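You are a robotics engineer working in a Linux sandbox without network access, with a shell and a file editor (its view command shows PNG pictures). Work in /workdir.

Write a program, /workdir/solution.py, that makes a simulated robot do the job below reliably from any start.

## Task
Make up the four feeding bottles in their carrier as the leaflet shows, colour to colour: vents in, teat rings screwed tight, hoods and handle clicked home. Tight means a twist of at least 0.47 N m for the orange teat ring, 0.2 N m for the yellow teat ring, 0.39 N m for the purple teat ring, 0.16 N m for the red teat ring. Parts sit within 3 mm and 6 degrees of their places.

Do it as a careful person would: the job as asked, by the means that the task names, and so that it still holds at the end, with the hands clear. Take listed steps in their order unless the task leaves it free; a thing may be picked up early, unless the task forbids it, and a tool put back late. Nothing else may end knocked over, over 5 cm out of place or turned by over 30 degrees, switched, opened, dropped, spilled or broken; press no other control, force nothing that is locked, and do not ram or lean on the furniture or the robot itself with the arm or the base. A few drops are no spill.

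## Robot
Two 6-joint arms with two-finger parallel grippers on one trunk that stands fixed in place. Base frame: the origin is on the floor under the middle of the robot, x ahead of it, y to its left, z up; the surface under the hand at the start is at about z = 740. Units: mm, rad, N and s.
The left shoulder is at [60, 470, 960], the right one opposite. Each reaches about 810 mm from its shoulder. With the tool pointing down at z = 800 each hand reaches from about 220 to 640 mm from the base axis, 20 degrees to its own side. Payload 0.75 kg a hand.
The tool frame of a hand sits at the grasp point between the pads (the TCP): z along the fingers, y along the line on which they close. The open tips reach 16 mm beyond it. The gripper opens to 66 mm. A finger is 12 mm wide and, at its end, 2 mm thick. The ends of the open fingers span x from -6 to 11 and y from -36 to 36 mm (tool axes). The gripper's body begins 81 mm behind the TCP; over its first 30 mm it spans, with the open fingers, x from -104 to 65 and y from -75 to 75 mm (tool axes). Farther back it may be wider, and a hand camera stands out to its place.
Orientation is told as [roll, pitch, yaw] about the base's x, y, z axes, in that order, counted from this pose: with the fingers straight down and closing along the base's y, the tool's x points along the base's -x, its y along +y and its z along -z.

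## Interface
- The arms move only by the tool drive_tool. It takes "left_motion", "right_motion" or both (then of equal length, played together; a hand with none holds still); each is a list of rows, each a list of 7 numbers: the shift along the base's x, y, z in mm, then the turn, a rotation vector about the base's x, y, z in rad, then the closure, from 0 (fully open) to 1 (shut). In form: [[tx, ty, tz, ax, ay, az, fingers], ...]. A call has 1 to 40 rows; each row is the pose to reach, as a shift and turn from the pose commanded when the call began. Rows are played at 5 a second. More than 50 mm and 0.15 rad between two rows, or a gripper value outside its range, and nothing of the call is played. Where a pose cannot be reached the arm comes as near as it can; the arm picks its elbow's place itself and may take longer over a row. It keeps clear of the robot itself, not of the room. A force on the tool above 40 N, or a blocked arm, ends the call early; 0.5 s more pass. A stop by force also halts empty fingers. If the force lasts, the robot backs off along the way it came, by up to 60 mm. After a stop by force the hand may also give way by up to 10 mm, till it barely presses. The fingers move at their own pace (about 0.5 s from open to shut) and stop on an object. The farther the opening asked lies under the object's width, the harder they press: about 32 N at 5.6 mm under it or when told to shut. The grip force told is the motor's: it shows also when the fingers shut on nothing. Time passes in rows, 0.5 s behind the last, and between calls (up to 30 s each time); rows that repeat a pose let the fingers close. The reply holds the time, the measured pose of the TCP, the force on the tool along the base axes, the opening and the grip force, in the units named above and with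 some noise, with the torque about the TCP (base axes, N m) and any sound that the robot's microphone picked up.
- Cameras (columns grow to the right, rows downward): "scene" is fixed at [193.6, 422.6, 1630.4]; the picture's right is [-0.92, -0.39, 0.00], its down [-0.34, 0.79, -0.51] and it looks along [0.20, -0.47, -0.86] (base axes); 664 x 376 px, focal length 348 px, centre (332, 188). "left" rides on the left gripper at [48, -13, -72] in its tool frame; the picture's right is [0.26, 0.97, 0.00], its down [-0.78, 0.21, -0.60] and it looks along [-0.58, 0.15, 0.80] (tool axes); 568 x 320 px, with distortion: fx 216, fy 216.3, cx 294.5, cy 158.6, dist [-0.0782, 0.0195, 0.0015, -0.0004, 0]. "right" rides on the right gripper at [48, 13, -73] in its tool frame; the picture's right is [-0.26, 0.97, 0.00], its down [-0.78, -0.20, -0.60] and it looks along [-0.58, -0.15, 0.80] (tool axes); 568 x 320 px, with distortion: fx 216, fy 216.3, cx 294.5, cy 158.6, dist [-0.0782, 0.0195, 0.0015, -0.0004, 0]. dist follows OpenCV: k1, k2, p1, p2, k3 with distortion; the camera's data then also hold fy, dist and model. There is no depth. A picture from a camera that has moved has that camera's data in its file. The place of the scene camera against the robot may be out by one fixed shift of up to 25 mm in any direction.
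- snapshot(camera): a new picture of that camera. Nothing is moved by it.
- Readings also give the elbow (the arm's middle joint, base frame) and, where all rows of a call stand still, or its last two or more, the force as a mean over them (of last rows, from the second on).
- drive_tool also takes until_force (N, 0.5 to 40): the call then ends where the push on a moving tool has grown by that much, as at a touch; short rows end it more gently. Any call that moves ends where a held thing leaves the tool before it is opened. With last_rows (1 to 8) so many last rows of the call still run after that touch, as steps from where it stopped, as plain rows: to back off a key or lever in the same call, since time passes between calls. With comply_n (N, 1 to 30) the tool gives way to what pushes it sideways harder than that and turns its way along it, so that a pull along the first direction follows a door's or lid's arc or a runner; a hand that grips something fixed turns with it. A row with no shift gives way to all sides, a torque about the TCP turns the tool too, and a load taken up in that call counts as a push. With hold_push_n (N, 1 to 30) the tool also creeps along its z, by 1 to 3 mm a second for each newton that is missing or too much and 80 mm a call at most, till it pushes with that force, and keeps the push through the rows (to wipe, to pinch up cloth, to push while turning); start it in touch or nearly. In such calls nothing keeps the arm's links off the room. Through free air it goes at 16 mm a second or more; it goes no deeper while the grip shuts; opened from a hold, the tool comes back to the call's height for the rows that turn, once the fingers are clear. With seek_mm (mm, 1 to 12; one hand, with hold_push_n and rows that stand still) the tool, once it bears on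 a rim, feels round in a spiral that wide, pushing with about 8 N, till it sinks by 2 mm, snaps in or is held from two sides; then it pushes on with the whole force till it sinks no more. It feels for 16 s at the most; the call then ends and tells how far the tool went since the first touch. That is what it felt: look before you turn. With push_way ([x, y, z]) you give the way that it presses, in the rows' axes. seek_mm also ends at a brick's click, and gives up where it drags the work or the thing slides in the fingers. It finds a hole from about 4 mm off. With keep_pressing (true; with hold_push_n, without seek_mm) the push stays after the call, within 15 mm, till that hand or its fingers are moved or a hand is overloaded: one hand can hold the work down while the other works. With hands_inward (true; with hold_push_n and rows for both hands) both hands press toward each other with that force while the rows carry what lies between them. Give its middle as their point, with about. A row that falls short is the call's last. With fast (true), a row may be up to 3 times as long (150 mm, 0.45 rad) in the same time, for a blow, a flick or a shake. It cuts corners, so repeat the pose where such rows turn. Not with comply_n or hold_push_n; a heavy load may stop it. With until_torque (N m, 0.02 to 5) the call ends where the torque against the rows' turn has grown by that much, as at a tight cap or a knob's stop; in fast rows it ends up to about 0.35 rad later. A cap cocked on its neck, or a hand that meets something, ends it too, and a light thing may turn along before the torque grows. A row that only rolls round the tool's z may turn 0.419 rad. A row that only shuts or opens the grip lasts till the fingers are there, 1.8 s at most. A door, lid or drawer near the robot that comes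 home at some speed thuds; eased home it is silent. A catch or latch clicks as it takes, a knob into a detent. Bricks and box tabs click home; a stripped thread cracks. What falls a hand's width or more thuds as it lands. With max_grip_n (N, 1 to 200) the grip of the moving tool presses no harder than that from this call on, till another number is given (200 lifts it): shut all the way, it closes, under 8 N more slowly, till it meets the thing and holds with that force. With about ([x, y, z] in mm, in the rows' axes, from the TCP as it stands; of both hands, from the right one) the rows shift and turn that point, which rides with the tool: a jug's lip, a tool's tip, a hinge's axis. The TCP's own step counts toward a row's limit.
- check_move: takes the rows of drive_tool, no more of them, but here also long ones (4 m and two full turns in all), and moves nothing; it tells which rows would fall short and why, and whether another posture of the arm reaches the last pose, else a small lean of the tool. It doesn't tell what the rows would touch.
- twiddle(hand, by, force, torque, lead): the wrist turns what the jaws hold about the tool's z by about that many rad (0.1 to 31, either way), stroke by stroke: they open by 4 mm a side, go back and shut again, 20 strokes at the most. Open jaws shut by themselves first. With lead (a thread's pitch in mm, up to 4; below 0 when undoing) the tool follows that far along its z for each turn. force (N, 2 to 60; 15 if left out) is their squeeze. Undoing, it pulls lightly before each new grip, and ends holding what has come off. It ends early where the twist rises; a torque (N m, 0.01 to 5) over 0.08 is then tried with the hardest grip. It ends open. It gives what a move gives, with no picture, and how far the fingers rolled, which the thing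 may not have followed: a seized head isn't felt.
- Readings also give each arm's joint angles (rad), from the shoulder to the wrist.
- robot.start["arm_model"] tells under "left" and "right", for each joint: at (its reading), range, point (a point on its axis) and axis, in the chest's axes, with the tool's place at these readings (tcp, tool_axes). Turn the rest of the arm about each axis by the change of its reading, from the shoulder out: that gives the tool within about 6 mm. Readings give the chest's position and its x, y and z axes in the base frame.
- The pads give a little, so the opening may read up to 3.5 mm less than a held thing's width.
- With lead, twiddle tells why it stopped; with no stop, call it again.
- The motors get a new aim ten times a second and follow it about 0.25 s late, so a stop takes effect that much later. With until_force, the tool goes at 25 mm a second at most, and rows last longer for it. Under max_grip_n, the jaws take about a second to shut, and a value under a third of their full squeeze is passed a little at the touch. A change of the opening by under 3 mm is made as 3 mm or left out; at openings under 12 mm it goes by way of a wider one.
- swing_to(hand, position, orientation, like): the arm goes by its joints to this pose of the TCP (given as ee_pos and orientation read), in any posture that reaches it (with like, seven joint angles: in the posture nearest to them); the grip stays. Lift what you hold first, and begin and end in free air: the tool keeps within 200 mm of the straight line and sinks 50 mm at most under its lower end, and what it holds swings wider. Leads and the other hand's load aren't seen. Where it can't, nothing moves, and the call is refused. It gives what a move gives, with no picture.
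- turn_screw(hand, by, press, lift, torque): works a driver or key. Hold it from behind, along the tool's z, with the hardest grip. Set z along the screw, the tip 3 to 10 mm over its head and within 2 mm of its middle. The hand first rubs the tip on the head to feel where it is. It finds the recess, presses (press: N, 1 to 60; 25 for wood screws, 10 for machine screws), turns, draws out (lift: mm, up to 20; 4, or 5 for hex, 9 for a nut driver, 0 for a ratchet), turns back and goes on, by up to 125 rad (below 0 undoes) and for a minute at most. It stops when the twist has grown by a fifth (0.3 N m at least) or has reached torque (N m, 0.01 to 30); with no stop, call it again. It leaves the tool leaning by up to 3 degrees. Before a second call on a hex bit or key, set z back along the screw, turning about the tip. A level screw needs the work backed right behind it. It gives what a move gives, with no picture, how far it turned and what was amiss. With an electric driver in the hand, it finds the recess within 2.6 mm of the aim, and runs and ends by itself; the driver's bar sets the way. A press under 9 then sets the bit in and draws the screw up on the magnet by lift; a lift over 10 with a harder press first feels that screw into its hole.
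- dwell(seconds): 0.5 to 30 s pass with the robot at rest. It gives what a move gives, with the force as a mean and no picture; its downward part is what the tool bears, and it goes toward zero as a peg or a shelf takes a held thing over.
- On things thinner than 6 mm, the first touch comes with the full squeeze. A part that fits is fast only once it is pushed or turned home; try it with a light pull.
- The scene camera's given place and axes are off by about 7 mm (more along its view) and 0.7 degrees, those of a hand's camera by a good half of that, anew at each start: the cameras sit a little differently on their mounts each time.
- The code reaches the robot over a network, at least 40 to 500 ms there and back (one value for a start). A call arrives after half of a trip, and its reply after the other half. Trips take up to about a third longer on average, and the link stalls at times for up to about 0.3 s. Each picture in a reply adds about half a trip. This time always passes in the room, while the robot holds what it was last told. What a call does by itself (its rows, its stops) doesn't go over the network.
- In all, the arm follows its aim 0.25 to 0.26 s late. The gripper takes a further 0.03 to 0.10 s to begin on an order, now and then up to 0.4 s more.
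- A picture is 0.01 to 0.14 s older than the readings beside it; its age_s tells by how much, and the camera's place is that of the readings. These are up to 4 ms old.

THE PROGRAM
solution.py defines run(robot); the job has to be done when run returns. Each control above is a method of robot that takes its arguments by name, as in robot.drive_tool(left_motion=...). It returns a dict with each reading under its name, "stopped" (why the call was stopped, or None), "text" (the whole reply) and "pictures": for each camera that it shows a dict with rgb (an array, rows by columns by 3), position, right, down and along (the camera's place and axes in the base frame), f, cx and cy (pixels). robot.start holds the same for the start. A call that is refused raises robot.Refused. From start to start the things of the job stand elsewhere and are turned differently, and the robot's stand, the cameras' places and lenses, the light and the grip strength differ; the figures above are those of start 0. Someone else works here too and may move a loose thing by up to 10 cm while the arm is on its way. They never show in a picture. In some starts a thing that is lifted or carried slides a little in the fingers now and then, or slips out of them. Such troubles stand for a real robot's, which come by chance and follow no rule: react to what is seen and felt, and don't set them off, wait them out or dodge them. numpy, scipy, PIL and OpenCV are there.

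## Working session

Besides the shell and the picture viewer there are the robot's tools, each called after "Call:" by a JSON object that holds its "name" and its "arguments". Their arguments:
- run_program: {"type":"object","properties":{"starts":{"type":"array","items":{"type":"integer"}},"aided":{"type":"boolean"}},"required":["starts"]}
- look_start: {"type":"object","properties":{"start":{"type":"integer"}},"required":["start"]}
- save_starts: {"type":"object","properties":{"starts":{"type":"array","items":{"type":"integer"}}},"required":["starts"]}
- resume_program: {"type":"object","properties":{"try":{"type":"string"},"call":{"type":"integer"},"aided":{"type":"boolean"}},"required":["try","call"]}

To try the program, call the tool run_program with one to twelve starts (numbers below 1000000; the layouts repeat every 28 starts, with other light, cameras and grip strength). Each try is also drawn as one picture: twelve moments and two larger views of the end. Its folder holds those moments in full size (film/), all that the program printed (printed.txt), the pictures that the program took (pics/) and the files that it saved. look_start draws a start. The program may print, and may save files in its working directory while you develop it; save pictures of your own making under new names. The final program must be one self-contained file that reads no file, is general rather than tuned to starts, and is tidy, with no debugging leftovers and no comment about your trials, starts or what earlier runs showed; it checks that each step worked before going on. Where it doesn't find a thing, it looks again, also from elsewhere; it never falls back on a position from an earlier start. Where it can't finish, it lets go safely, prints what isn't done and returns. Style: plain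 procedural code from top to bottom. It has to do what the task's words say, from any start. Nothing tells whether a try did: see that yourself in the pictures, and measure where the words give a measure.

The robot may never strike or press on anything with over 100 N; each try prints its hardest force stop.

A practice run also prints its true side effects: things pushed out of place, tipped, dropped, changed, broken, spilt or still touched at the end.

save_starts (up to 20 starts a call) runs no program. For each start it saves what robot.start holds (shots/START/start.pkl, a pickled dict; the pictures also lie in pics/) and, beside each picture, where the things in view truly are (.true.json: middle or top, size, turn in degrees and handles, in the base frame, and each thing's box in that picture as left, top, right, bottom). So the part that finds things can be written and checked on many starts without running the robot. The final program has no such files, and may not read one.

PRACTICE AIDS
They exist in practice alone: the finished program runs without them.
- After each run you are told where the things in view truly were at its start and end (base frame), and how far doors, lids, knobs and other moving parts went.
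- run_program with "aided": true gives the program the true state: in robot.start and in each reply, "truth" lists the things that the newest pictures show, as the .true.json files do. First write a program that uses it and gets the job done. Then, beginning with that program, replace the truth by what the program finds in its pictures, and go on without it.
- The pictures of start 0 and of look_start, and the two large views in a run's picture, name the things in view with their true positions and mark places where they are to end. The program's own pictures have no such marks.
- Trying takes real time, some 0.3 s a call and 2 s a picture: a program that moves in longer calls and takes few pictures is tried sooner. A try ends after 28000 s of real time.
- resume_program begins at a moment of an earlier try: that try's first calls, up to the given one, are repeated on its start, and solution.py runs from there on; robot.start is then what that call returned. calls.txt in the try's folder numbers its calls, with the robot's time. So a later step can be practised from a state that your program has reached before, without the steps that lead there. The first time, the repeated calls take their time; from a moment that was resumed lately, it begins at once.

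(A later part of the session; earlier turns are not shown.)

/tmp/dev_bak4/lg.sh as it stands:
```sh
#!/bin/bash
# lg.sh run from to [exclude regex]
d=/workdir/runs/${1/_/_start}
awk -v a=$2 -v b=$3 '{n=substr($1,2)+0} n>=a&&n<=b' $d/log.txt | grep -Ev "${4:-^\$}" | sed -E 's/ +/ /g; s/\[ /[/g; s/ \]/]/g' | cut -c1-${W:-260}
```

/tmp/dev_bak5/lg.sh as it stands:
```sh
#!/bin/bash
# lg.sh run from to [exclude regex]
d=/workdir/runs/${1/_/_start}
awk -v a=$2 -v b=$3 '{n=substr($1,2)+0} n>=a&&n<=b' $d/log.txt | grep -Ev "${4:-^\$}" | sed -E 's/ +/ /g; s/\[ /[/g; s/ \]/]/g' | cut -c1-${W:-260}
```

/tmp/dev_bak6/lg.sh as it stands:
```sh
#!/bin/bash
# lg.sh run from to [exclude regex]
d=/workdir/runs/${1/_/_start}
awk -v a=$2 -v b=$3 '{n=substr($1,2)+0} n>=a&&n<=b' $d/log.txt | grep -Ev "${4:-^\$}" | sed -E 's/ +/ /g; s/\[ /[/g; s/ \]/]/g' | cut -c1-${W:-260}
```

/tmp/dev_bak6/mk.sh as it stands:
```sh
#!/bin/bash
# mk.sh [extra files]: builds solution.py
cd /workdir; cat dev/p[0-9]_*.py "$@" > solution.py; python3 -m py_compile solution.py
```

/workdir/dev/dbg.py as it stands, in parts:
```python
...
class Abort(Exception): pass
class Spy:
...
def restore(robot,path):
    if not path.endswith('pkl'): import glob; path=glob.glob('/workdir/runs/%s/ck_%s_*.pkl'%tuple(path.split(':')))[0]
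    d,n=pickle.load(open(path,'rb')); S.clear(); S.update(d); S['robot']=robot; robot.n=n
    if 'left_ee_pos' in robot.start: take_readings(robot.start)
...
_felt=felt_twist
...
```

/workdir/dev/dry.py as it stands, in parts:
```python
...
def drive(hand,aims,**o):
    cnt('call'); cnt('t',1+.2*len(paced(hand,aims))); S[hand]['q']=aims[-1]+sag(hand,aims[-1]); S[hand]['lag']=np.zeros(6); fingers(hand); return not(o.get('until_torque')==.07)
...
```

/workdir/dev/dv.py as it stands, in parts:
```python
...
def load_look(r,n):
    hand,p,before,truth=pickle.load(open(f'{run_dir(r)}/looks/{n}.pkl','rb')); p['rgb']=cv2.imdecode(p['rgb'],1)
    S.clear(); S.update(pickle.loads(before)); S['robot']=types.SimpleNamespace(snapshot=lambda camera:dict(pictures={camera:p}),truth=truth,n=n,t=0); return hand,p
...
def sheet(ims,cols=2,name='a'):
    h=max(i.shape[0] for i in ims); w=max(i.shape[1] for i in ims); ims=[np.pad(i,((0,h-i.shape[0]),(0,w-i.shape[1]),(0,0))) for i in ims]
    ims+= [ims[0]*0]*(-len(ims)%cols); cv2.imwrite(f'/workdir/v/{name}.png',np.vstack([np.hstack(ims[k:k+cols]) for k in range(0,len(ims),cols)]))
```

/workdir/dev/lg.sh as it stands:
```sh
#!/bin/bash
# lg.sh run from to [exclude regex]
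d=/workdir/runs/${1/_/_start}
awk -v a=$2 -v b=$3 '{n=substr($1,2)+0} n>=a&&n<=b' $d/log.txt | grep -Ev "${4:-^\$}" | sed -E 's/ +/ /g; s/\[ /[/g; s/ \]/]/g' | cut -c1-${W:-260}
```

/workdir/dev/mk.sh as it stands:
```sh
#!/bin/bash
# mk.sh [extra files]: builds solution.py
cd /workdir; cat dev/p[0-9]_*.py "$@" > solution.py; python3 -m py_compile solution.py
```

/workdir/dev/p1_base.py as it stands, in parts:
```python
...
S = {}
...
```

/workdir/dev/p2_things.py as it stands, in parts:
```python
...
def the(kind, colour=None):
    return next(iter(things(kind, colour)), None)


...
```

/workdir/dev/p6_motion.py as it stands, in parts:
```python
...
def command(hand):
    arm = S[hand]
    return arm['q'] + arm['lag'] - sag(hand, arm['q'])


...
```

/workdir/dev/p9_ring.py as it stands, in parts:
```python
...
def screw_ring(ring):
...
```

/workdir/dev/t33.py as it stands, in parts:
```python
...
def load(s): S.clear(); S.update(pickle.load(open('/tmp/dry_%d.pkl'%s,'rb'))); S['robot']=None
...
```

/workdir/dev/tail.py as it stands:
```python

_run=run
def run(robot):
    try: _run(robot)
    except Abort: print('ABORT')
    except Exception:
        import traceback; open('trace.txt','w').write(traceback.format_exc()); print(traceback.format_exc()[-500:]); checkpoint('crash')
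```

```bash
cd /workdir; for s in 22 3 16 25 14 9 4 17 10 2 27 12; do echo "== $s: $(grep -c FAILED runs/027_start$s/log.txt) failed: $(grep FAILED runs/027_start$s/log.txt | awk '{print $1 $3}' | head -14 | tr '\n' ' ')"; done; grep -H "!! " runs/027_start*/log.txt | grep -v "swing$\|torque grew\|heard: snap$" | sed -E 's/runs.027_start//; s/.log.txt//; s/ +/ /g' | cut -c1-190 | head -40
```

```text
== 22: 0 failed: 
== 3: 3 failed: [618start_thread [618route [618travel 
== 16: 0 failed: 
== 25: 3 failed: [485place [504place [523place 
== 14: 1 failed: [308pick 
== 9: 0 failed: 
== 4: 2 failed: [138pick [143pick 
== 17: 188 failed: [555tighten [709screw_ring [709place [709place [709place [709place [709place [709place [709place [709place [709place [709place [709place [709place 
== 10: 1 failed: [176pick 
== 2: 22 failed: [388pick [456search [456hold_out [456screw_ring [481pick [529confirm [541pick [554pick [566pick [569pick [588pick [599pick [612pick [625pick 
== 27: 33 failed: [637pick [637route [637travel [637approach [637pick [715pick [720pick [855aim_at [855place [859travel [859approach [859place [859put_down [866travel 
== 12: 19 failed: [425route [425travel [425rest [468tighten [707pick [714pick [771seat_bottle [835seat_bottle [898pick [914pick [933pick [933seat_bottle [959pick [968pick 
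10:[176 244] !! drive stopped in row 3 (left hand): the force on the tool passed its limit at 58 N (the readings are from after the stop); the commanded pose is now the measured one
12:[705 1053] !! drive heard: thud
17:[551 736] !! drive stopped in row 8 (right hand): the held thing left the tool; the commanded pose is now the measured one
17:[552 736] !! drive stopped in row 3 (right hand): the held thing left the tool; the commanded pose is now the measured one
2:[388 517] !! drive stopped in row 5 (left hand): the held thing left the tool; the commanded pose is now the measured one
2:[479 638] !! drive heard: thud, thud
27:[633 1005] !! drive the right wrist leant on something, up to 18 N
27:[634 1006] !! drive the right wrist leant on something, up to 23 N
27:[635 1008] !! drive the right wrist leant on something, up to 28 N
27:[637 1010] !! drive the right wrist leant on something, up to 41 N hardest press of base, trunk or arm so far: 41 N stopped in row 4 (right hand): the arm was blocked (hand on something o
27:[638 1028] !! drive hardest press of base, trunk or arm so far: 41 N
27:[640 1030] !! drive hardest press of base, trunk or arm so far: 41 N
27:[641 1031] !! drive hardest press of base, trunk or arm so far: 41 N
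27:[642 1033] !! drive hardest press of base, trunk or arm so far: 41 N
27:[644 1034] !! drive hardest press of base, trunk or arm so far: 41 N
27:[645 1036] !! drive hardest press of base, trunk or arm so far: 41 N
27:[646 1037] !! drive hardest press of base, trunk or arm so far: 41 N
27:[647 1039] !! drive hardest press of base, trunk or arm so far: 41 N
27:[648 1041] !! drive hardest press of base, trunk or arm so far: 41 N
27:[650 1044] !! drive hardest press of base, trunk or arm so far: 41 N
27:[651 1045] !! swing hardest press of base, trunk or arm so far: 41 N
27:[652 1048] !! drive hardest press of base, trunk or arm so far: 41 N
27:[653 1053] !! drive hardest press of base, trunk or arm so far: 41 N
27:[655 1055] !! drive hardest press of base, trunk or arm so far: 41 N
27:[656 1056] !! drive hardest press of base, trunk or arm so far: 41 N
27:[657 1057] !! drive hardest press of base, trunk or arm so far: 41 N
27:[658 1058] !! drive hardest press of base, trunk or arm so far: 41 N
27:[659 1060] !! drive hardest press of base, trunk or arm so far: 41 N
27:[660 1061] !! drive hardest press of base, trunk or arm so far: 41 N
27:[661 1063] !! drive hardest press of base, trunk or arm so far: 41 N
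27:[663 1070] !! drive hardest press of base, trunk or arm so far: 41 N
27:[664 1074] !! drive hardest press of base, trunk or arm so far: 41 N
27:[666 1076] !! drive hardest press of base, trunk or arm so far: 41 N
27:[667 1077] !! drive hardest press of base, trunk or arm so far: 41 N
27:[668 1079] !! drive hardest press of base, trunk or arm so far: 41 N
27:[670 1081] !! drive hardest press of base, trunk or arm so far: 41 N
27:[671 1082] !! drive hardest press of base, trunk or arm so far: 41 N
27:[672 1083] !! drive hardest press of base, trunk or arm so far: 41 N
27:[673 1085] !! drive hardest press of base, trunk or arm so far: 41 N
27:[674 1087] !! drive hardest press of base, trunk or arm so far: 41 N
```

```bash
cd /workdir; W=170 dev/lg.sh 027_17 535 570 | head -50; echo ...; W=170 dev/lg.sh 027_17 672 709 | head -60
```

```text
[536 707] look r 0.2s ok8 oB*6(0,0,1|0)
[539 711] shut r 47.9 7.8
[540 721] !! drive stopped in row 28 (right hand): the torque grew by the amount asked; the commanded pose is now the measured one
[540 721] turn [0.3 -1.3 101.7] -> [-2.3 1.3 98.7] q5 0.66 False
[540 721] tighten 0.47
[542 723] twist 0.51 q5 0.77 left -0.43 [-4.2 0.6 114.7] 47.3
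[543 725] twist 0.65 q5 0.85 left -0.61 [-3.9 0.4 114.7] 47.3
[544 726] twist 0.73 q5 0.88 left -0.63 [-3.9 0.5 114.7] 47.3
[545 727] twist 0.53 q5 0.91 left -0.46 [-4.4 0.5 114.8] 47.3
[546 729] twist 0.41 q5 0.99 left -0.22 [-5.7 -0.4 114.6] 47.3
[547 730] twist 0.45 q5 1.12 left -0.36 [-7.3 -1.2 114.8] 47.3
[548 731] twist 0.53 q5 1.23 left -0.50 [-9.4 -2.4 114.6] 47.3
[549 732] twist 0.53 q5 1.31 left -0.46 [-10.1 -3.1 114.5] 47.3
[550 733] shut r 47.8 8.6
[551 736] !! drive stopped in row 8 (right hand): the held thing left the tool; the commanded pose is now the measured one
[551 736] turn [-9.8 -3.2 98.5] -> [11. -6.2 99.] q5 2.18 False
[551 736] tighten 0.47
[552 736] !! drive stopped in row 3 (right hand): the held thing left the tool; the commanded pose is now the measured one
[553 738] twist 0.10 q5 2.32 left 0.02 [18. -11.1 116.5] 0.0
[554 739] twist 0.06 q5 2.47 left -0.02 [19. -11.6 117.] 0.0
[555 740] twist 0.05 q5 2.63 left 0.02 [18.7 -12.8 116.3] 0.0
[555 740] tighten FAILED
[555 740] release_ring orange bottle orange ring [482.3 -153.9 797.5] [0. 0. 16.]
[558 742] look r 0.4s ok3 oR0(7,-43,4|-13) oB*0(-3,-30,1|-13)
[559 742] look l 0.4s ok0 oR0(6,-43,4|-13) oB*0(-4,-30,1|-13)
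[559 742] run_down orange bottle orange ring
[561 746] look r 0.4s ok5 oR0(27,-73,29|-54) pH3 oB*0(-7,-26,-2|-54)
[565 755] shut r 0.0 16.3
[565 755] release_ring orange bottle orange ring [473. -171. 790.7] [0. 0. 16.]
[568 757] look r 0.5s ok4 rH!0 oR0(18,-80,28|-54) oB*0(-17,-33,-2|-54)
[569 757] look l 0.2s ok0 rH!0 oR0(18,-80,28|-54) oB*0(-17,-33,-1|-54)
[569 757] run_down orange bottle orange ring
...
[674 917] settle [-1.9 5.2 -58.5] -> [-0.2 1.1 1.7 0.6 -0.2 0.1] 3
[675 921] shut r 0.7 0.1
[675 921] release_ring orange bottle orange ring [482.1 -152.7 785.9] [0. 0. 16.]
[678 924] look r 0.5s ok4 rH!0 oR0(18,-80,20|-51) V0(-4,-49,8|-51) oB*0(-14,-32,-2|-51)
[679 924] look l 0.2s ok0 rH!0 oR0(17,-80,20|-51) oB*0(-15,-32,-2|-51)
[679 924] run_down orange bottle orange ring
[681 925] look r 0.4s ok4 rH!0 oR0(18,-80,20|-51) V0(-4,-49,8|-51) oB*0(-15,-32,-2|-51)
[684 928] settle [-0.3 -1.2 -3.6] -> [-1.9 -0.4 -1.4 -0.9 0.2 0.1] 3
[685 933] shut r 0.7 0.0
[685 933] release_ring orange bottle orange ring [481.3 -153.6 785.7] [0. 0. 16.]
[688 936] look r 0.4s ok4 rH!0 oR0(19,-81,20|-51) V0(-4,-49,8|-51) oB*0(-14,-33,-2|-51)
[689 936] look l 0.2s ok0 rH!0 oR0(18,-80,21|-51) oB*0(-14,-32,-2|-51)
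[689 936] run_down orange bottle orange ring
[691 937] look r 0.5s ok4 rH!0 oR0(18,-81,20|-51) V0(-4,-49,8|-51) oB*0(-14,-33,-2|-51)
[693 944] shut r 0.3 0.1
[693 944] release_ring orange bottle orange ring [480.6 -153.9 784.6] [0. 0. 16.]
[696 946] look r 0.4s ok4 rH!0 oR0(18,-81,20|-51) V0(-5,-49,7|-51) oB*0(-15,-33,-2|-51)
[697 946] look l 0.2s ok0 rH!0 oR0(18,-81,20|-51) oB*0(-15,-32,-1|-51)
[697 946] run_down orange bottle orange ring
[699 947] look r 0.4s ok4 rH!0 oR0(18,-81,21|-51) V0(-4,-50,8|-51) oB*0(-15,-33,-2|-51)
[702 951] settle [-2.4 -0.4 -3.1] -> [0.1 2.6 1. -0.1 -1.4 0.1] 3
[703 956] shut r 0.7 0.1
[703 956] release_ring orange bottle orange ring [480.3 -154.2 784.2] [0. 0. 16.]
[706 958] look r 0.5s ok4 rH!0 oR0(17,-83,17|-51) V0(-5,-50,8|-51) oB*0(-16,-35,-2|-51)
[707 958] look l 0.2s ok0 rH!0 oR0(16,-83,18|-51) oB*0(-16,-34,-2|-51)
[708 960] rest right
[709 965] screw_ring FAILED
[709 965] put_down right
[709 965] seat_bottle orange bottle
[709 965] place left carrier [-45. 45. 6.] False
[709 965] place FAILED
[709 965] place left carrier [-45. 45. 6.] False
[709 965] place FAILED
[709 965] put_down left
[709 965] place left None [534.6 283.5 744.]
[709 965] place FAILED
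[709 965] place left None [534.4 213.5 744.]
[709 965] place FAILED
[709 965] place left None [534.8 353.5 744.]
[709 965] place FAILED
[709 965] place left None [449.6 -128.8 744.]
[709 965] place FAILED
[709 965] place left None [435.1 -52.3 740.]
[709 965] place FAILED
[709 965] place left None [413.8 109.2 740.]
[709 965] place FAILED
[709 965] place left None [418.4 74.6 740.]
[709 965] place FAILED
[709 965] place left None [534.6 232.5 768.8]
[709 965] place FAILED
[709 965] place left None [570.6 247.4 768.8]
[709 965] place FAILED
[709 965] place left None [570.7 319.5 768.8]
[709 965] place FAILED
[709 965] place left None [534.7 334.5 768.8]
[709 965] place FAILED
[709 965] place left None [534.4 162.5 768.8]
[709 965] place FAILED
[709 965] place left None [570.5 177.4 768.8]
[709 965] place FAILED
```

```bash
cd /workdir; for s in 22 3 16 25 14 9 4 17 10 2 27 12; do echo -n "$s: "; grep "shut l" runs/027_start$s/log.txt | awk '{print $6}' | sort -n | awk '{a[NR]=$1} END{printf "%s; ", a[int(NR/2)]}';  grep -A14 "tighten 0.47" runs/027_start$s/log.txt | awk '/twist/{printf "%s/%s@%s ", $4,$8,$6} /release|hand_over/{exit}'; echo; done; W=170 dev/lg.sh 027_2 365 400 | head -50
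```

```text
22: 32.8; 0.58/-0.58@0.78 0.63/-0.53@0.84 0.63/-0.56@0.88 0.32/-0.20@0.93 0.45/-0.36@1.07 0.86/-0.81@1.17 0.86/-0.76@1.20 
3: 32.8; 0.54/-0.49@0.76 0.63/-0.53@0.82 0.62/-0.59@0.85 0.72/-0.63@0.88 0.81/-0.69@0.91 
16: 30.0; 0.46/-0.31@0.78 0.51/-0.46@0.87 0.59/-0.46@0.95 0.60/-0.50@0.99 0.36/-0.32@1.04 0.51/-0.41@1.16 0.75/-0.68@1.23 0.67/-0.59@1.26 0.74/-0.64@1.29 0.83/-0.72@1.31 
25: 32.8; 0.41/-0.36@0.73 0.54/-0.47@0.85 0.61/-0.53@0.92 0.68/-0.58@0.97 0.18/-0.21@1.01 0.50/-0.42@1.15 0.77/-0.64@1.23 0.85/-0.73@1.25 
14: 32.8; 0.51/-0.41@0.74 0.65/-0.48@0.81 0.62/-0.59@0.84 0.65/-0.51@0.87 0.66/-0.54@0.89 0.53/-0.41@0.92 0.24/-0.25@1.00 
9: 32.8; 0.34/-0.21@0.78 0.51/-0.40@0.93 0.68/-0.56@1.00 0.68/-0.57@1.02 0.72/-0.61@1.05 0.79/-0.60@1.07 
4: 31.7; 0.50/-0.42@0.75 0.67/-0.51@0.84 0.65/-0.55@0.87 0.67/-0.54@0.89 0.64/-0.55@0.91 0.66/-0.54@0.94 0.11/-0.07@0.99 
17: 32.6; 0.51/-0.43@0.77 0.65/-0.61@0.85 0.73/-0.63@0.88 0.53/-0.46@0.91 0.41/-0.22@0.99 0.45/-0.36@1.12 0.53/-0.50@1.23 0.53/-0.46@1.31 0.10/0.02@2.32 0.06/-0.02@2.47 0.05/0.02@2.63 
10: 32.8; 0.51/-0.39@0.67 0.62/-0.56@0.75 0.77/-0.65@0.79 0.79/-0.67@0.81 
2: 32.9; 
27: 32.8; 0.55/-0.44@0.77 0.63/-0.47@0.82 0.68/-0.65@0.85 0.69/-0.64@0.88 0.72/-0.62@0.89 0.72/-0.64@0.93 
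12: 32.9; 0.63/-0.52@0.75 0.55/-0.50@0.79 0.13/-0.09@0.88 0.46/-0.42@1.02 0.41/-0.40@1.12 0.50/-0.41@1.24 
[365 487] settle [0.6 0.8 -5.8] -> [0.7 -0.9 2.2 -0.6 -0.3 -0.3] 3
[366 487] look l 0.4s ok7 yB*8(2,-1,0|-2)
[367 487] look r 0.4s ok11 yB*8(2,-1,0|-2)
[370 491] settle [1.1 -1.2 2.1] -> [0. 0.8 1.3 0.1 -0. -0.2] 3
[371 492] lower 21 [-0.5 -1.2 -0.9] [2.4 -1. 1.9] True
[372 494] lower -0 [0.7 -0.4 1.] [0.9 -0.3 4.3] True
[374 497] confirm yellow bottle [45. 45. 6.] left
[375 497] look l 0.3s ok8 
[376 497] look r 0.3s ok11 
[376 497] seen at [-0.6 -0.6 0.3] [-0.6 0.1]
[376 497] put_down left
[376 497] put_down right
[376 497] screw_ring orange ring
[376 497] hold_out orange bottle orange ring
[376 497] grip h74 tilt 88 flip 0
[376 497] pick left orange bottle 0 57
[378 504] !! swing
[380 508] look l 0.2s ok3 V0
[384 512] look l 0.1s ok3 V0
[387 516] shut l 49.4 32.9
[388 517] !! drive stopped in row 5 (left hand): the held thing left the tool; the commanded pose is now the measured one
[388 517] pick FAILED
[388 517] search fn [399.1 176.6 744.]
[390 522] !! swing
[392 525] look l 0.4s ok3 C3 oB!0(61,-77,-210|-87) V0(15,90,-2|0)
[394 529] look l 0.4s ok2 yR0 C1 oB!0(102,45,-199|-136) V0 V0(15,90,-2|0)
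[396 533] look l 1.1s ok6 pR!0 rH!0 yR0 C1 oB!0(-35,-167,-161|-68) yB0 V0(15,90,-2|0)
[398 536] look l 0.5s ok5 pR!0 yR0 C!0(0,2,0|0) oB!0(107,-45,-205|-86) rB0(0,3,0|0) yB0 V0(16,91,-2|0) V0(1,2,0|0)
[400 538] look l 0.4s ok6 oB!0(-22,-39,-210|-86) V0(15,90,-2|0)
```

```bash
cd /workdir; ls runs/027_start25/ | grep ck_ | tr '\n' ' '; grep -n "tighten 0.47" runs/027_start{25,12,4}/log.txt; grep "screw_ring orange" runs/027_start{25,12,4}/log.txt; cat dev/x14.py | head -30; python3 - <<'EOF'
import pickle
h,p,b,t=pickle.load(open(sorted(__import__('glob').glob('/workdir/runs/027_start25/looks/*.pkl'))[5],'rb')); print(t[0])
EOF
```

```text
ck_112_seat_bottle.pkl ck_142_fit_vent.pkl ck_170_fit_vent.pkl ck_203_fit_vent.pkl ck_233_fit_vent.pkl ck_24_seat_bottle.pkl ck_262_screw_ring.pkl ck_349_seat_bottle.pkl ck_385_screw_ring.pkl ck_467_seat_bottle.pkl ck_55_seat_bottle.pkl ck_567_screw_ring.pkl ck_629_seat_bottle.pkl ck_643_screw_ring.pkl ck_704_seat_bottle.pkl ck_728_click_hood.pkl ck_760_click_hood.pkl ck_788_click_hood.pkl ck_81_seat_bottle.pkl ck_820_click_hood.pkl ck_854_click_handle.pkl ck_884_end.pkl runs/027_start25/log.txt:458:[614 973]   tighten 0.47
runs/027_start12/log.txt:498:[649 970]   tighten 0.47
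runs/027_start12/log.txt:515:[669 999]   tighten 0.47
runs/027_start12/log.txt:529:[685 1018]   tighten 0.47
runs/027_start4/log.txt:525:[687 1296]   tighten 0.47
runs/027_start25/log.txt:[567 878] screw_ring orange ring
runs/027_start12/log.txt:[600 886] screw_ring orange ring
runs/027_start4/log.txt:[641 1194] screw_ring orange ring
def run(robot):
    robot=Spy(robot); restore(robot,'024_start25:106'); LIMIT[:]=[560,5]
    print(screw_on('red')); print(click_hood('red')); print(click_handle()); rest('left'); rest('right'); checkpoint('end')
{'name': 'bottle carrier', 'centre': [428.0, -19.0, 758.0], 'size': [176.0, 176.0, 36.0], 'yaw': -83.0, 'tilt': 0, 'foot_top_z': [740.0, 776.0]}
```

```bash
cd /workdir; W=150 dev/lg.sh 027_12 645 716 | head -70; cat > dev/x21.py <<'EOF'
def yaws():
    r=S['robot'].r.snapshot(camera='scene'); t={u['name']:u for u in r['truth']}
    b,g=t.get('orange banded bottle'),t.get('orange teat ring')
    return (b['yaw'],g['yaw'],(b['yaw']-g['yaw'])%360,b['centre'],b['tilt']) if b and g else list(t)
def tighten(needed):
    print('before',yaws(),S['reply']['right_grip_force'])
    drive('right', [command('right')] * 3, max_grip_n=200)
    for k in range(22):
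        drive('right', [command('right') + (0, 0, 0, 0, 0, 0.1 if k<2 else 0.04)] * 3)
        r=S['reply']; print('%.2f %.2f q5 %.3f gf %.0f %.0f op %.1f %.1f'%(_felt(),r['left_torque'][2],S['right']['q'][5],r['right_grip_force'],r['left_grip_force'],r['right_opening'],r['left_opening']),*yaws())
    raise Abort()
def run(robot):
    robot=Spy(robot); restore(robot,'027_start25:567'); LIMIT[:]=[2600,5]
    screw_ring(the('ring','orange'))
EOF
dev/mk.sh dev/dbg.py dev/x21.py dev/tail.py
```

```text
[645 955] look r 0.3s ok8 oB*7(0,-1,0|0)
[647 958] settle [2.7 0.4 1.9] -> [-1.3 -0.4 0.5 0.2 -0.4 0.3] 2
[648 960] shut r 47.9 7.5
[649 970] !! drive stopped in row 28 (right hand): the torque grew by the amount asked; the commanded pose is now the measured one
[649 970] turn [0.3 1.2 101.8] -> [0.5 0.3 98.8] q5 0.65 False
[649 970] tighten 0.47
[651 972] twist 0.63 q5 0.75 left -0.52 [-0. 0.3 115.1] 46.9
[652 974] twist 0.55 q5 0.79 left -0.50 [-0.4 0.5 115.] 46.9
[653 975] twist 0.13 q5 0.88 left -0.09 [-0.8 0.9 115.1] 46.9
[654 976] twist 0.46 q5 1.02 left -0.42 [-4. 1.8 115.] 46.9
[655 978] twist 0.41 q5 1.12 left -0.40 [-6. 2.8 115.1] 46.9
[656 980] twist 0.50 q5 1.24 left -0.41 [-8. 4.1 115.] 46.9
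[657 981] shut r 47.7 8.2
[658 984] turn [-8.4 4.2 99.1] -> [-11.1 10. 100.1] q5 2.17 True
[658 984] release_ring orange bottle orange ring [398.5 -64.5 804.] [0. 0. 16.]
[661 987] look r 0.4s ok12 oB*8(1,0,0|0)
[662 987] look l 0.3s ok2 oR0 oB*4(0,0,1|0)
[662 987] run_down orange bottle orange ring
[664 991] look r 0.2s ok8 oB*8(1,-1,0|0)
[668 998] shut r 47.9 6.8
[669 999] !! drive stopped in row 2 (right hand): the torque grew by the amount asked; the commanded pose is now the measured one
[669 999] turn [-0.4 0.2 103.4] -> [-0.4 1.2 104.] q5 -2.78 False
[669 999] tighten 0.47
[671 1001] twist 0.48 q5 -2.67 left -0.31 [-2.4 2. 119.8] 47.3
[672 1003] twist 0.41 q5 -2.57 left -0.28 [-4.8 2.6 119.6] 47.3
[673 1005] twist 0.73 q5 -2.45 left -0.61 [-5.9 3.3 119.6] 47.3
[674 1006] twist 0.79 q5 -2.43 left -0.72 [-5.4 3.3 119.5] 47.3
[674 1006] release_ring orange bottle orange ring [384.5 -38. 810.3] [0. 0. 16.]
[677 1008] look r 0.2s ok2 oB*4(0,1,-1|1)
[678 1008] look l 0.5s ok2 oR2 oB*0(0,1,-1|1)
[678 1008] run_down orange bottle orange ring
[680 1011] look r 0.3s ok8 oB*8(1,1,-1|0)
[683 1015] settle [-2.7 4.4 2.] -> [0.9 -0.3 1.6 -0.6 0. -1.] 3
[684 1017] shut r 47.9 7.8
[685 1018] !! drive stopped in row 2 (right hand): the torque grew by the amount asked; the commanded pose is now the measured one
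[685 1018] turn [0.3 0.8 100.] -> [0.3 0.5 99.9] q5 -1.18 False
[685 1018] tighten 0.47
[687 1021] twist 0.65 q5 -1.07 left -0.46 [0.2 1.1 115.9] 47.3
[688 1022] twist 0.54 q5 -1.05 left -0.46 [-0.4 1.5 116.] 47.3
[689 1023] twist 0.32 q5 -0.97 left -0.32 [-1.7 1.6 115.5] 47.3
[690 1025] twist 0.47 q5 -0.82 left -0.31 [-5. 3.2 115.6] 47.3
[691 1026] twist 0.63 q5 -0.73 left -0.49 47.3
[692 1028] twist 0.64 q5 -0.69 left -0.54 47.3
[692 1028] release_ring orange bottle orange ring [378.4 -34. 810.4] [0. 0. 16.]
[695 1031] look r 0.8s ok6 oR0(-5,-5,-70|-21) oB!0(9,-27,-75|-21)
[696 1031] look l 0.1s ok0 rR0 oR0(-5,-5,-70|-21) pR0 pB0 rB0 oB!0(9,-27,-74|-21)
[697 1034] rest right
[698 1036] put_down left
[698 1036] put_down right
[698 1036] seat_bottle orange bottle
[698 1036] search fn [387.9 -68.8 744.]
[698 1036] rest left
[700 1040] !! swing
[703 1045] look r 0.3s ok9 oR7(48,-394,-209|-97) oB0(116,-417,-288|-97)
[703 1045] grip h106 tilt 20 flip 0
[703 1045] pick left orange bottle 5 61
[703 1045] rest right
[705 1053] !! drive heard: thud
[706 1053] look l 0.5s ok10 oR0(27,-385,92|-83) oB!0(88,-423,30|-83)
[707 1055] pick FAILED
[707 1055] search fn [419.2 -40.5 744.]
[707 1055] rest left
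[710 1061] look r 0.2s ok9 oR7(35,-377,91|-83) oB0(96,-415,30|-83)
[710 1061] grip h106 tilt 20 flip 0
[710 1061] pick left orange bottle 5 64
[710 1061] rest right
[713 1068] look l 0.4s ok7 oR0(35,-377,91|-83) oB!0(96,-415,30|-83)
[714 1070] pick FAILED
[714 1070] search fn [426.9 -32.5 744.]
[714 1070] rest left
```

Call:
{"name": "resume_program", "arguments": {"try": "027_start25", "call": 567, "aided": true}}

```text
start 25: the program ran to its end; ended at 1022 s after 100 calls; force stops 0; side effects: feed bottle orange is still touched; feed ring orange is still touched; picture: runs/028_start25/film.png
truly, at the start (base frame, mm): bottle carrier middle [428.0, -18.0, 758.0], turned -82.0 degrees; orange banded bottle middle [481.0, 211.0, 800.0], turned -97.0 degrees; vent tube middle [413.0, 363.0, 755.0], turned 44.0 degrees; yellow banded bottle middle [498.0, 342.0, 800.0], turned -97.0 degrees; vent tube middle [404.0, 318.0, 755.0], turned -90.0 degrees; purple banded bottle middle [473.0, 146.0, 800.0], turned -97.0 degrees; vent tube middle [337.0, 211.0, 755.0], turned 165.0 degrees; red banded bottle middle [489.0, 277.0, 800.0], turned -97.0 degrees; vent tube middle [368.0, 159.0, 781.0], turned 83.0 degrees; orange teat ring middle [345.0, -269.0, 772.0], turned 90.0 degrees; orange hood middle [428.0, -401.0, 768.0], turned 90.0 degrees; yellow teat ring middle [344.0, -401.0, 772.0], turned 90.0 degrees; yellow hood middle [428.0, -335.0, 768.0], turned 90.0 degrees; purple teat ring middle [345.0, -203.0, 772.0], turned 90.0 degrees; purple hood middle [429.0, -269.0, 768.0], turned 90.0 degrees; red teat ring middle [344.0, -335.0, 772.0], turned 90.0 degrees
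truly, at the end (base frame, mm): bottle carrier middle [429.0, -19.0, 758.0], turned -83.0 degrees; orange banded bottle middle [340.0, -143.0, 847.0], turned -79.0 degrees; yellow banded bottle middle [481.0, -58.0, 802.0], turned -113.0 degrees; vent tube middle [340.0, -144.0, 870.0], turned 93.0 degrees; purple banded bottle middle [378.0, 20.0, 802.0], turned -114.0 degrees; vent tube middle [391.0, -69.0, 825.0], turned 82.0 degrees; red banded bottle middle [391.0, -69.0, 802.0], turned -68.0 degrees; vent tube middle [480.0, -59.0, 825.0], turned 118.0 degrees; orange teat ring middle [341.0, -145.0, 919.0], turned 37.0 degrees; orange hood middle [428.0, -401.0, 768.0], turned 90.0 degrees; yellow teat ring middle [481.0, -58.0, 874.0], turned 174.0 degrees; yellow hood middle [428.0, -335.0, 768.0], turned 90.0 degrees; purple teat ring middle [345.0, -203.0, 772.0], turned 90.0 degrees; purple hood middle [429.0, -269.0, 768.0], turned 90.0 degrees; red teat ring middle [391.0, -69.0, 874.0], turned 162.0 degrees; red hood middle [429.0, -203.0, 768.0], turned 90.0 degrees
before (-43.0, 90.0, 227.0, [350.0, -150.0, 847.0], 0) 6.2
0.41 -0.29 q5 0.677 gf 32 30 op 46.6 48.3 -45.0 86.0 229.0 [349.0, -150.0, 847.0] 0
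0.59 -0.49 q5 0.766 gf 32 30 op 46.6 48.1 -47.0 81.0 232.0 [349.0, -150.0, 848.0] 0
0.67 -0.59 q5 0.812 gf 32 31 op 46.6 48.1 -47.0 79.0 234.0 [349.0, -150.0, 847.0] 0
0.77 -0.60 q5 0.853 gf 32 30 op 46.6 48.1 -47.0 77.0 236.0 [348.0, -150.0, 847.0] 0
0.81 -0.66 q5 0.882 gf 32 30 op 46.6 48.1 -48.0 75.0 237.0 [348.0, -150.0, 847.0] 0
0.60 -0.53 q5 0.924 gf 32 30 op 46.6 48.1 -49.0 72.0 239.0 [348.0, -150.0, 847.0] 0
0.16 -0.19 q5 0.989 gf 32 28 op 46.6 47.5 -52.0 69.0 239.0 [347.0, -149.0, 847.0] 0
0.66 -0.58 q5 1.014 gf 32 28 op 46.6 47.2 -53.0 68.0 239.0 [346.0, -148.0, 847.0] 0
0.49 -0.43 q5 1.060 gf 32 27 op 46.6 47.0 -56.0 65.0 239.0 [346.0, -148.0, 847.0] 0
0.44 -0.33 q5 1.100 gf 32 32 op 46.6 46.6 -58.0 63.0 239.0 [345.0, -147.0, 847.0] 0
0.57 -0.43 q5 1.135 gf 33 31 op 46.6 46.4 -60.0 61.0 239.0 [344.0, -147.0, 847.0] 0
0.74 -0.64 q5 1.169 gf 32 32 op 46.6 46.4 -62.0 59.0 239.0 [344.0, -146.0, 847.0] 0
0.77 -0.64 q5 1.208 gf 32 31 op 46.6 46.2 -63.0 57.0 240.0 [343.0, -146.0, 847.0] 0
0.98 -0.78 q5 1.239 gf 32 31 op 46.6 46.2 -64.0 55.0 241.0 [343.0, -146.0, 847.0] 0
0.88 -0.74 q5 1.279 gf 32 31 op 46.6 46.2 -64.0 53.0 243.0 [343.0, -146.0, 847.0] 0
0.74 -0.58 q5 1.328 gf 32 31 op 46.6 46.2 -66.0 50.0 244.0 [343.0, -145.0, 846.0] 1
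0.57 -0.42 q5 1.377 gf 32 31 op 46.6 46.2 -68.0 47.0 245.0 [342.0, -145.0, 847.0] 1
0.40 -0.39 q5 1.415 gf 33 30 op 46.6 45.8 -70.0 45.0 245.0 [341.0, -145.0, 847.0] 1
0.53 -0.48 q5 1.455 gf 32 28 op 46.6 45.4 -73.0 43.0 244.0 [340.0, -144.0, 847.0] 1
0.58 -0.54 q5 1.490 gf 32 27 op 46.6 45.4 -75.0 41.0 244.0 [340.0, -144.0, 847.0] 1
0.58 -0.52 q5 1.528 gf 32 27 op 46.6 45.1 -77.0 39.0 244.0 [340.0, -143.0, 847.0] 2
0.74 -0.59 q5 1.561 gf 32 28 op 46.6 45.4 -79.0 37.0 244.0 [340.0, -143.0, 847.0] 2
ABORT
```

```bash
cd /workdir; W=200 dev/lg.sh 027_2 400 570 "settle|swing|lower" | head -90; python3 - <<'EOF'
import pickle
for n in (384,392,456,460,480,500):
    import glob,os
    f=min(glob.glob('/workdir/runs/027_start2/looks/*.pkl'),key=lambda f:abs(int(os.path.basename(f)[:-4])-n))
    h,p,b,t=pickle.load(open(f,'rb')); print(f[-8:],[(u['name'][:14],u['centre'],u['yaw'],u['tilt']) for u in t if 'orange b' in u['name'] or 'vent' in u['name']])
EOF
```

```text
[400 538] look l 0.4s ok6 oB!0(-22,-39,-210|-86) V0(15,90,-2|0)
[402 540] look l 0.6s ok7 pR!0 pB0 C!0 oB!0(197,-40,-206|-86) rB0(-1,2,0|0) V0 V0(15,90,-2|0) V0
[404 543] look l 0.2s ok0 pR!0 C!0 oB!0(156,-234,-206|-87)
[406 545] look l 0.4s ok6 oB!0(17,-220,-207|-86) V0(15,90,-2|0)
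[408 547] look l 0.3s ok1 oB!0(244,-232,-205|-86) V0(15,90,-2|0)
[410 550] look r 0.2s ok11 oB!0(245,-232,-205|-86) V0(15,90,-2|0)
[412 551] look r 0.3s ok9 Ha3 oB!0(245,-232,-205|-86)
[414 554] look r 0.4s ok15 oB!0(245,-232,-205|-86) V0(15,90,-2|0)
[416 556] look l 0.1s ok0 oB!0(176,-360,-207|-86)
[418 558] look l 0.1s ok0 oB!0(33,-388,-205|-83)
[420 560] look l 0.1s ok1 oB!0(267,-356,-204|-83)
[422 563] look r 0.2s ok5 oB!0(267,-355,-204|-83)
[424 564] look r 0.2s ok6 oH4 oB!0(268,-356,-203|-83)
[426 567] look r 0.3s ok13 oB!0(268,-355,-203|-83)
[428 571] look l 0.5s ok7 pB0 C!0 oB!0(169,55,-205|-83) V0 V0(15,91,-2|0) V0
[430 573] look l 0.4s ok1 yR0 C0 oB!0(46,84,-182|-73) V0(15,91,-2|0)
[432 575] look l 0.4s ok6 pB0 C0 oB!1(258,60,-198|-78) rB0 V0 V0(14,91,-2|0) V0
[434 578] look l 0.3s ok1 oB!0(156,-119,-200|-79) V0(15,90,-2|0)
[436 580] look l 0.3s ok0 oB!0(-12,-106,-199|-78)
[438 582] look l 0.4s ok9 oB!0(261,-137,-202|-78)
[440 586] look r 0.3s ok12 oB!0(262,-137,-201|-78)
[442 588] look r 0.5s ok12 oB!3(274,-165,-201|-78) V0(27,63,-2|0)
[444 590] look r 0.2s ok9 oB!0(274,-165,-201|-78) V0(27,63,-2|0)
[446 593] look l 0.1s ok0 oB!0(113,-327,-200|-78)
[448 595] look l 0.1s ok0 oB!0(-37,-330,-200|-78)
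[450 597] look l 0.1s ok0 oB!0(179,-322,-202|-78)
[452 599] look r 0.3s ok14 oB!0(180,-322,-201|-78)
[454 601] look r 0.3s ok13 oB!0(180,-322,-201|-78)
[456 604] look r 0.2s ok9 oB!0(180,-322,-201|-78)
[456 604] search FAILED
[456 604] hold_out FAILED
[456 604] screw_ring FAILED
[456 604] put_down left
[456 604] put_down right
[456 604] seat_bottle orange bottle
[456 604] search fn [411.2 149.3 744.]
[458 609] look l 0.4s ok3 C3 oB!0(58,-74,-196|-75) V0 V0(27,63,-2|0) V3
[460 613] look l 0.3s ok3 yR0 C4 oB!0(95,42,-191|-123) yB0 V0 V0(27,63,-2|0)
[462 616] look l 0.7s ok5 rH!0 yR0 C1 oB!0(-34,-161,-150|-55) V0(27,63,-2|0) V0
[464 619] look l 0.7s ok6 rH!0 oB!0(-8,-63,-197|-74) V0(27,63,-2|0)
[466 622] look l 0.4s ok5 yR0 C!0 oB!0(117,-74,-194|-75) rB0 yB0 V0(27,63,-2|0) V0
[468 623] look l 0.6s ok7 pR4 pB0 C!2 oB!0(209,-70,-197|-75) rB0 V0 V0(27,63,-2|0) V3
[470 626] look l 0.4s ok6 oB!0(29,-249,-196|-74) V0(27,63,-2|0)
[472 628] look l 0.1s ok0 oB!0(165,-262,-198|-74)
[474 631] look r 0.3s ok7 oB!0(165,-262,-198|-74)
[476 633] look r 0.7s ok15 oH8(0,-7,-2|94) yR8(0,2,1|0) oB!0(165,-261,-197|-74) rB8(-1,2,0|0) V0(27,64,-2|0) V8(0,2,0|0)
[478 635] look l 0.3s ok2 oH0(1,-9,-2|94) oB7(199,-198,-196|-75) V0(47,22,-2|0)
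[478 635] grip h106 tilt 0 flip 0
[478 635] pick left orange bottle 2 68
[479 638] !! drive heard: thud, thud
[480 638] look l 0.4s ok6 oH0(0,-9,-2|94) oB!0(71,-181,31|-89) V0(47,22,-2|0)
[481 640] pick FAILED
[481 640] search fn [356.3 210.7 744.]
[483 642] look l 0.4s ok8 oH0(0,-9,-2|94) oB!0(71,-181,31|-89) V0(47,22,-2|0)
[485 646] look l 0.4s ok7 oH0(1,-9,-2|94) oB8(0,-31,1|0)
[487 648] look l 0.1s ok4 oH0(1,-9,-2|94) oB9(-1,-31,4|1) V0(-2,52,13|2)
[489 651] look l 0.3s ok13 oH6(4,-2,-5|94) oB9(1,-27,4|0) V0(0,55,14|1)
[489 651] grip h74 tilt 88 flip 0
[489 651] pick left orange bottle 0 0
[491 658] look l 0.1s ok1 oB9(3,-30,5|3) V0(2,52,14|4)
[494 660] look l 0.1s ok1 oB7(3,-31,6|5) V0(2,51,14|6)
[498 665] shut l 49.4 33.2
[500 666] look l 0.2s ok1 oB*5(4,-31,5|2) V0(4,73,37|-41)
[500 666] place left carrier [-45. 45. 6.] False
[505 677] look l 0.2s ok2 oB*7(-1,3,-32|-175) V0(14,89,43|1)
[506 677] look r 0.2s ok8 oH0(4,-2,-5|94) oB*8(0,3,-32|-175) V0(15,89,43|1)
[510 680] look l 0.2s ok4 oH0(4,-2,-5|94) oB*7(1,4,-32|-177) V0(13,89,37|1)
[511 680] look r 0.2s ok8 oH0(4,-2,-5|94) oB*8(1,3,-32|-177) V0(14,88,37|1)
[519 690] confirm orange bottle [-45. 45. 6.] left
[520 690] look l 0.1s ok2 oH0(4,-2,-5|94) pB7(2,2,0|0) C2(1,2,0|0) oB0(2,5,0|-180) rB8(1,3,0|0) V0(15,90,0|1)
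[521 690] look r 0.2s ok7 oH0(4,-3,-5|94) oB0(1,3,0|-180) V0(14,88,0|1)
[525 697] look l 0.2s ok9 oH0(4,-2,-5|94) oB0(1,3,0|-180) V0(14,88,0|0)
[527 700] look l 0.1s ok5 oH0(4,-2,-5|94) oB0(1,3,0|-180) V0(14,88,0|0)
[529 704] look l 0.2s ok7 oH0(4,-2,-5|94) C4 oB7(3,9,-4|-176) V0(91,-7,-4|4) V0
[529 704] seen at [-1.7 0.1 -3.9] [-3.6 0.2]
[529 704] confirm FAILED
[529 704] grip h106 tilt 0 flip 0
[529 704] pick left orange bottle 2 12
[531 709] look l 0.2s ok7 oH0(4,-3,-5|94) oB6(0,2,-7|-180) rB1 V0(12,87,-7|1)
[534 712] look l 0.2s ok5 oH0(4,-2,-5|94) oB5(-2,-1,-11|-175) V0(12,85,-11|5)
[538 717] shut l 49.4 33.2
[541 720] look l 0.2s ok6 oH0(4,-2,-5|94) oB3(-4,2,-13|-174) rB4 V0(85,-14,-13|6)
[541 720] pick FAILED
[541 720] grip h106 tilt 0 flip 0
[541 720] pick left orange bottle 2 9
[543 723] look l 0.2s ok4 oH0(4,-3,-5|94) oB5(-2,0,-13|-173) V0(12,86,-13|7)
[547 726] look l 0.2s ok4 oH0(4,-3,-5|94) oB5(-2,0,-14|-173) V0(13,86,-14|7)
[551 731] shut l 49.4 32.5
[554 733] look l 0.2s ok3 oH0(3,-3,-5|94) oB4(-4,-1,-14|-173) V0(12,86,-14|7)
[554 733] pick FAILED
/384.pkl [('orange banded ', [394.0, 172.0, 802.0], -115.0, 0), ('vent tube', [304.0, 187.0, 825.0], 17.0, 0), ('vent tube', [393.0, 172.0, 825.0], 28.0, 0), ('vent tube', [291.0, 96.0, 825.0], 83.0, 0), ('vent tube', [379.0, 85.0, 825.0], 73.0, 0)]
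/392.pkl [('orange banded ', [334.0, 252.0, 1010.0], -142.0, 87), ('vent tube', [304.0, 187.0, 825.0], 17.0, 0), ('vent tube', [346.0, 232.0, 1010.0], 32.0, 87), ('vent tube', [291.0, 96.0, 825.0], 83.0, 0), ('vent tube', [379.0, 85.0, 825.0], 73.0, 0)]
/456.pkl [('orange banded ', [227.0, 470.0, 1001.0], 26.0, 78), ('vent tube', [304.0, 187.0, 825.0], 17.0, 0), ('vent tube', [227.0, 493.0, 1005.0], -172.0, 78), ('vent tube', [291.0, 96.0, 825.0], 83.0, 0), ('vent tube', [379.0, 85.0, 825.0], 73.0, 0)]
/460.pkl [('orange banded ', [311.0, 106.0, 991.0], 70.0, 123), ('vent tube', [304.0, 187.0, 825.0], 17.0, 0), ('vent tube', [295.0, 97.0, 978.0], -80.0, 123), ('vent tube', [291.0, 96.0, 825.0], 83.0, 0), ('vent tube', [379.0, 85.0, 825.0], 73.0, 0)]
/480.pkl [('orange banded ', [281.0, 390.0, 769.0], 3.0, 89), ('vent tube', [304.0, 187.0, 825.0], 17.0, 0), ('vent tube', [282.0, 331.0, 760.0], 178.0, 88), ('vent tube', [291.0, 96.0, 825.0], 83.0, 0), ('vent tube', [379.0, 85.0, 825.0], 73.0, 0)]
/500.pkl [('orange banded ', [285.0, 391.0, 815.0], 1.0, 91), ('vent tube', [304.0, 187.0, 825.0], 17.0, 0), ('vent tube', [284.0, 310.0, 782.0], -161.0, 134), ('vent tube', [291.0, 96.0, 825.0], 83.0, 0), ('vent tube', [379.0, 85.0, 825.0], 73.0, 0)]
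```

View /workdir/runs/027_start2/film.png

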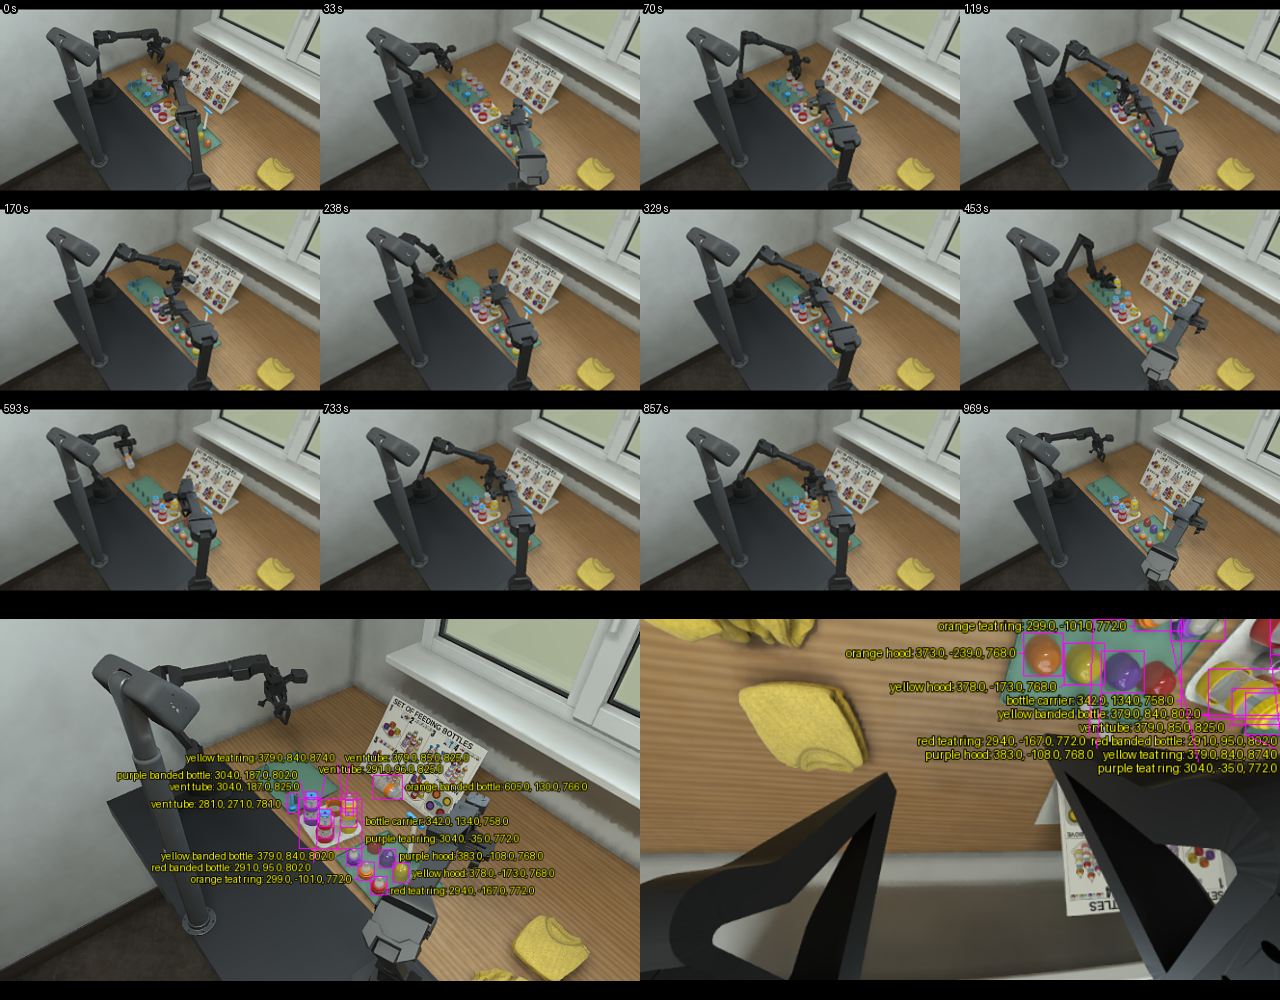

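```bash
cd /workdir/dev; cat lk.py; python3 - <<'EOF'
exec(open('/workdir/dev/dv.py').read())
ims=[]
for r,n in(('027_2',485),('027_2',487),('027_2',489),('027_2',392)):
    h,p=load_look(r,n); ims.append(cv2.resize(p['rgb'][...,::-1],None,fx=1.1,fy=1.1))
sheet(ims)
EOF
W=210 ./lg.sh 027_27 618 640 "hardest press of base, trunk or arm so far: 41 N$"
```

```text
exec(open('/workdir/dev/dv.py').read())
ims=[]
for n in sys.argv[2:]:
    v,im=relook(sys.argv[1],int(n),1.12 if len(sys.argv)>3 else 2); ims.append(im)
    print(n,[(t['name'],"%.2f"%t["support"],'LOST'*t['lost']) for t in S['things'] if t['shown'] and t['support']<.6])
sheet(ims,2 if len(ims)>1 else 1)
[618 977] look r 0.4s ok9 pB*0(1,0,0|0)
[620 980] look r 0.4s ok13 pB*7(2,0,0|0)
[623 984] settle [-1.6 0.3 0.8] -> [1.3 -0.2 1.8 -0.6 -0.2 0.3] 3
[624 986] lower 21 [-0.7 -0.8 -4.1] [-1.8 4. 2.5] True
[625 987] lower -0 [0.5 -1.6 0.8] [-3. 4.8 5.5] True
[626 988] settle [-0.5 1.6 -0.8] -> [-0.7 1.4 -0.9 0.6 0.2 0.1] 1
[628 992] confirm purple bottle [-45. -45. 6.] left
[629 992] look l 0.2s ok6 
[630 992] look r 0.3s ok13 
[630 992] seen at [1. -0. 0.1] [0.4 0.3]
[630 992] put_down left
[630 992] put_down right
[630 992] click_hood orange hood
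[630 992] grip h14 tilt 20 flip 1
[630 992] pick right orange hood 4 48
[632 1003] look r 0.2s ok4 
[633 1005] !! drive the right wrist leant on something, up to 18 N
[634 1006] !! drive the right wrist leant on something, up to 23 N
[635 1008] !! drive the right wrist leant on something, up to 28 N
[635 1008] settle [-16.1 4.8 -21.4] -> [-16.3 4.4 -20.2 -0.8 6. 1.1] 2
[636 1008] look r 0.2s ok4 
[637 1010] !! drive the right wrist leant on something, up to 41 N hardest press of base, trunk or arm so far: 41 N stopped in row 4 (right hand): the arm was blocked (hand on something outside); the commanded 
[637 1010] pick FAILED
[637 1010] grip h14 tilt 20 flip 1
[637 1010] pick right orange hood 4 28
[637 1010] route FAILED right [0.1 0.7 1.4 0.3 1.3 0.7]
[637 1010] travel FAILED right [0.1 0.7 1.4 0.3 1.3 0.7]
[637 1010] approach FAILED right [0.1 0.7 1.4 0.3 1.3 0.7] arr
[637 1010] pick FAILED
[637 1010] grip h14 tilt 20 flip 1
[637 1010] pick right orange hood 4 55
[639 1028] look r 0.2s ok4 oH9(0,0,-2|0)
```

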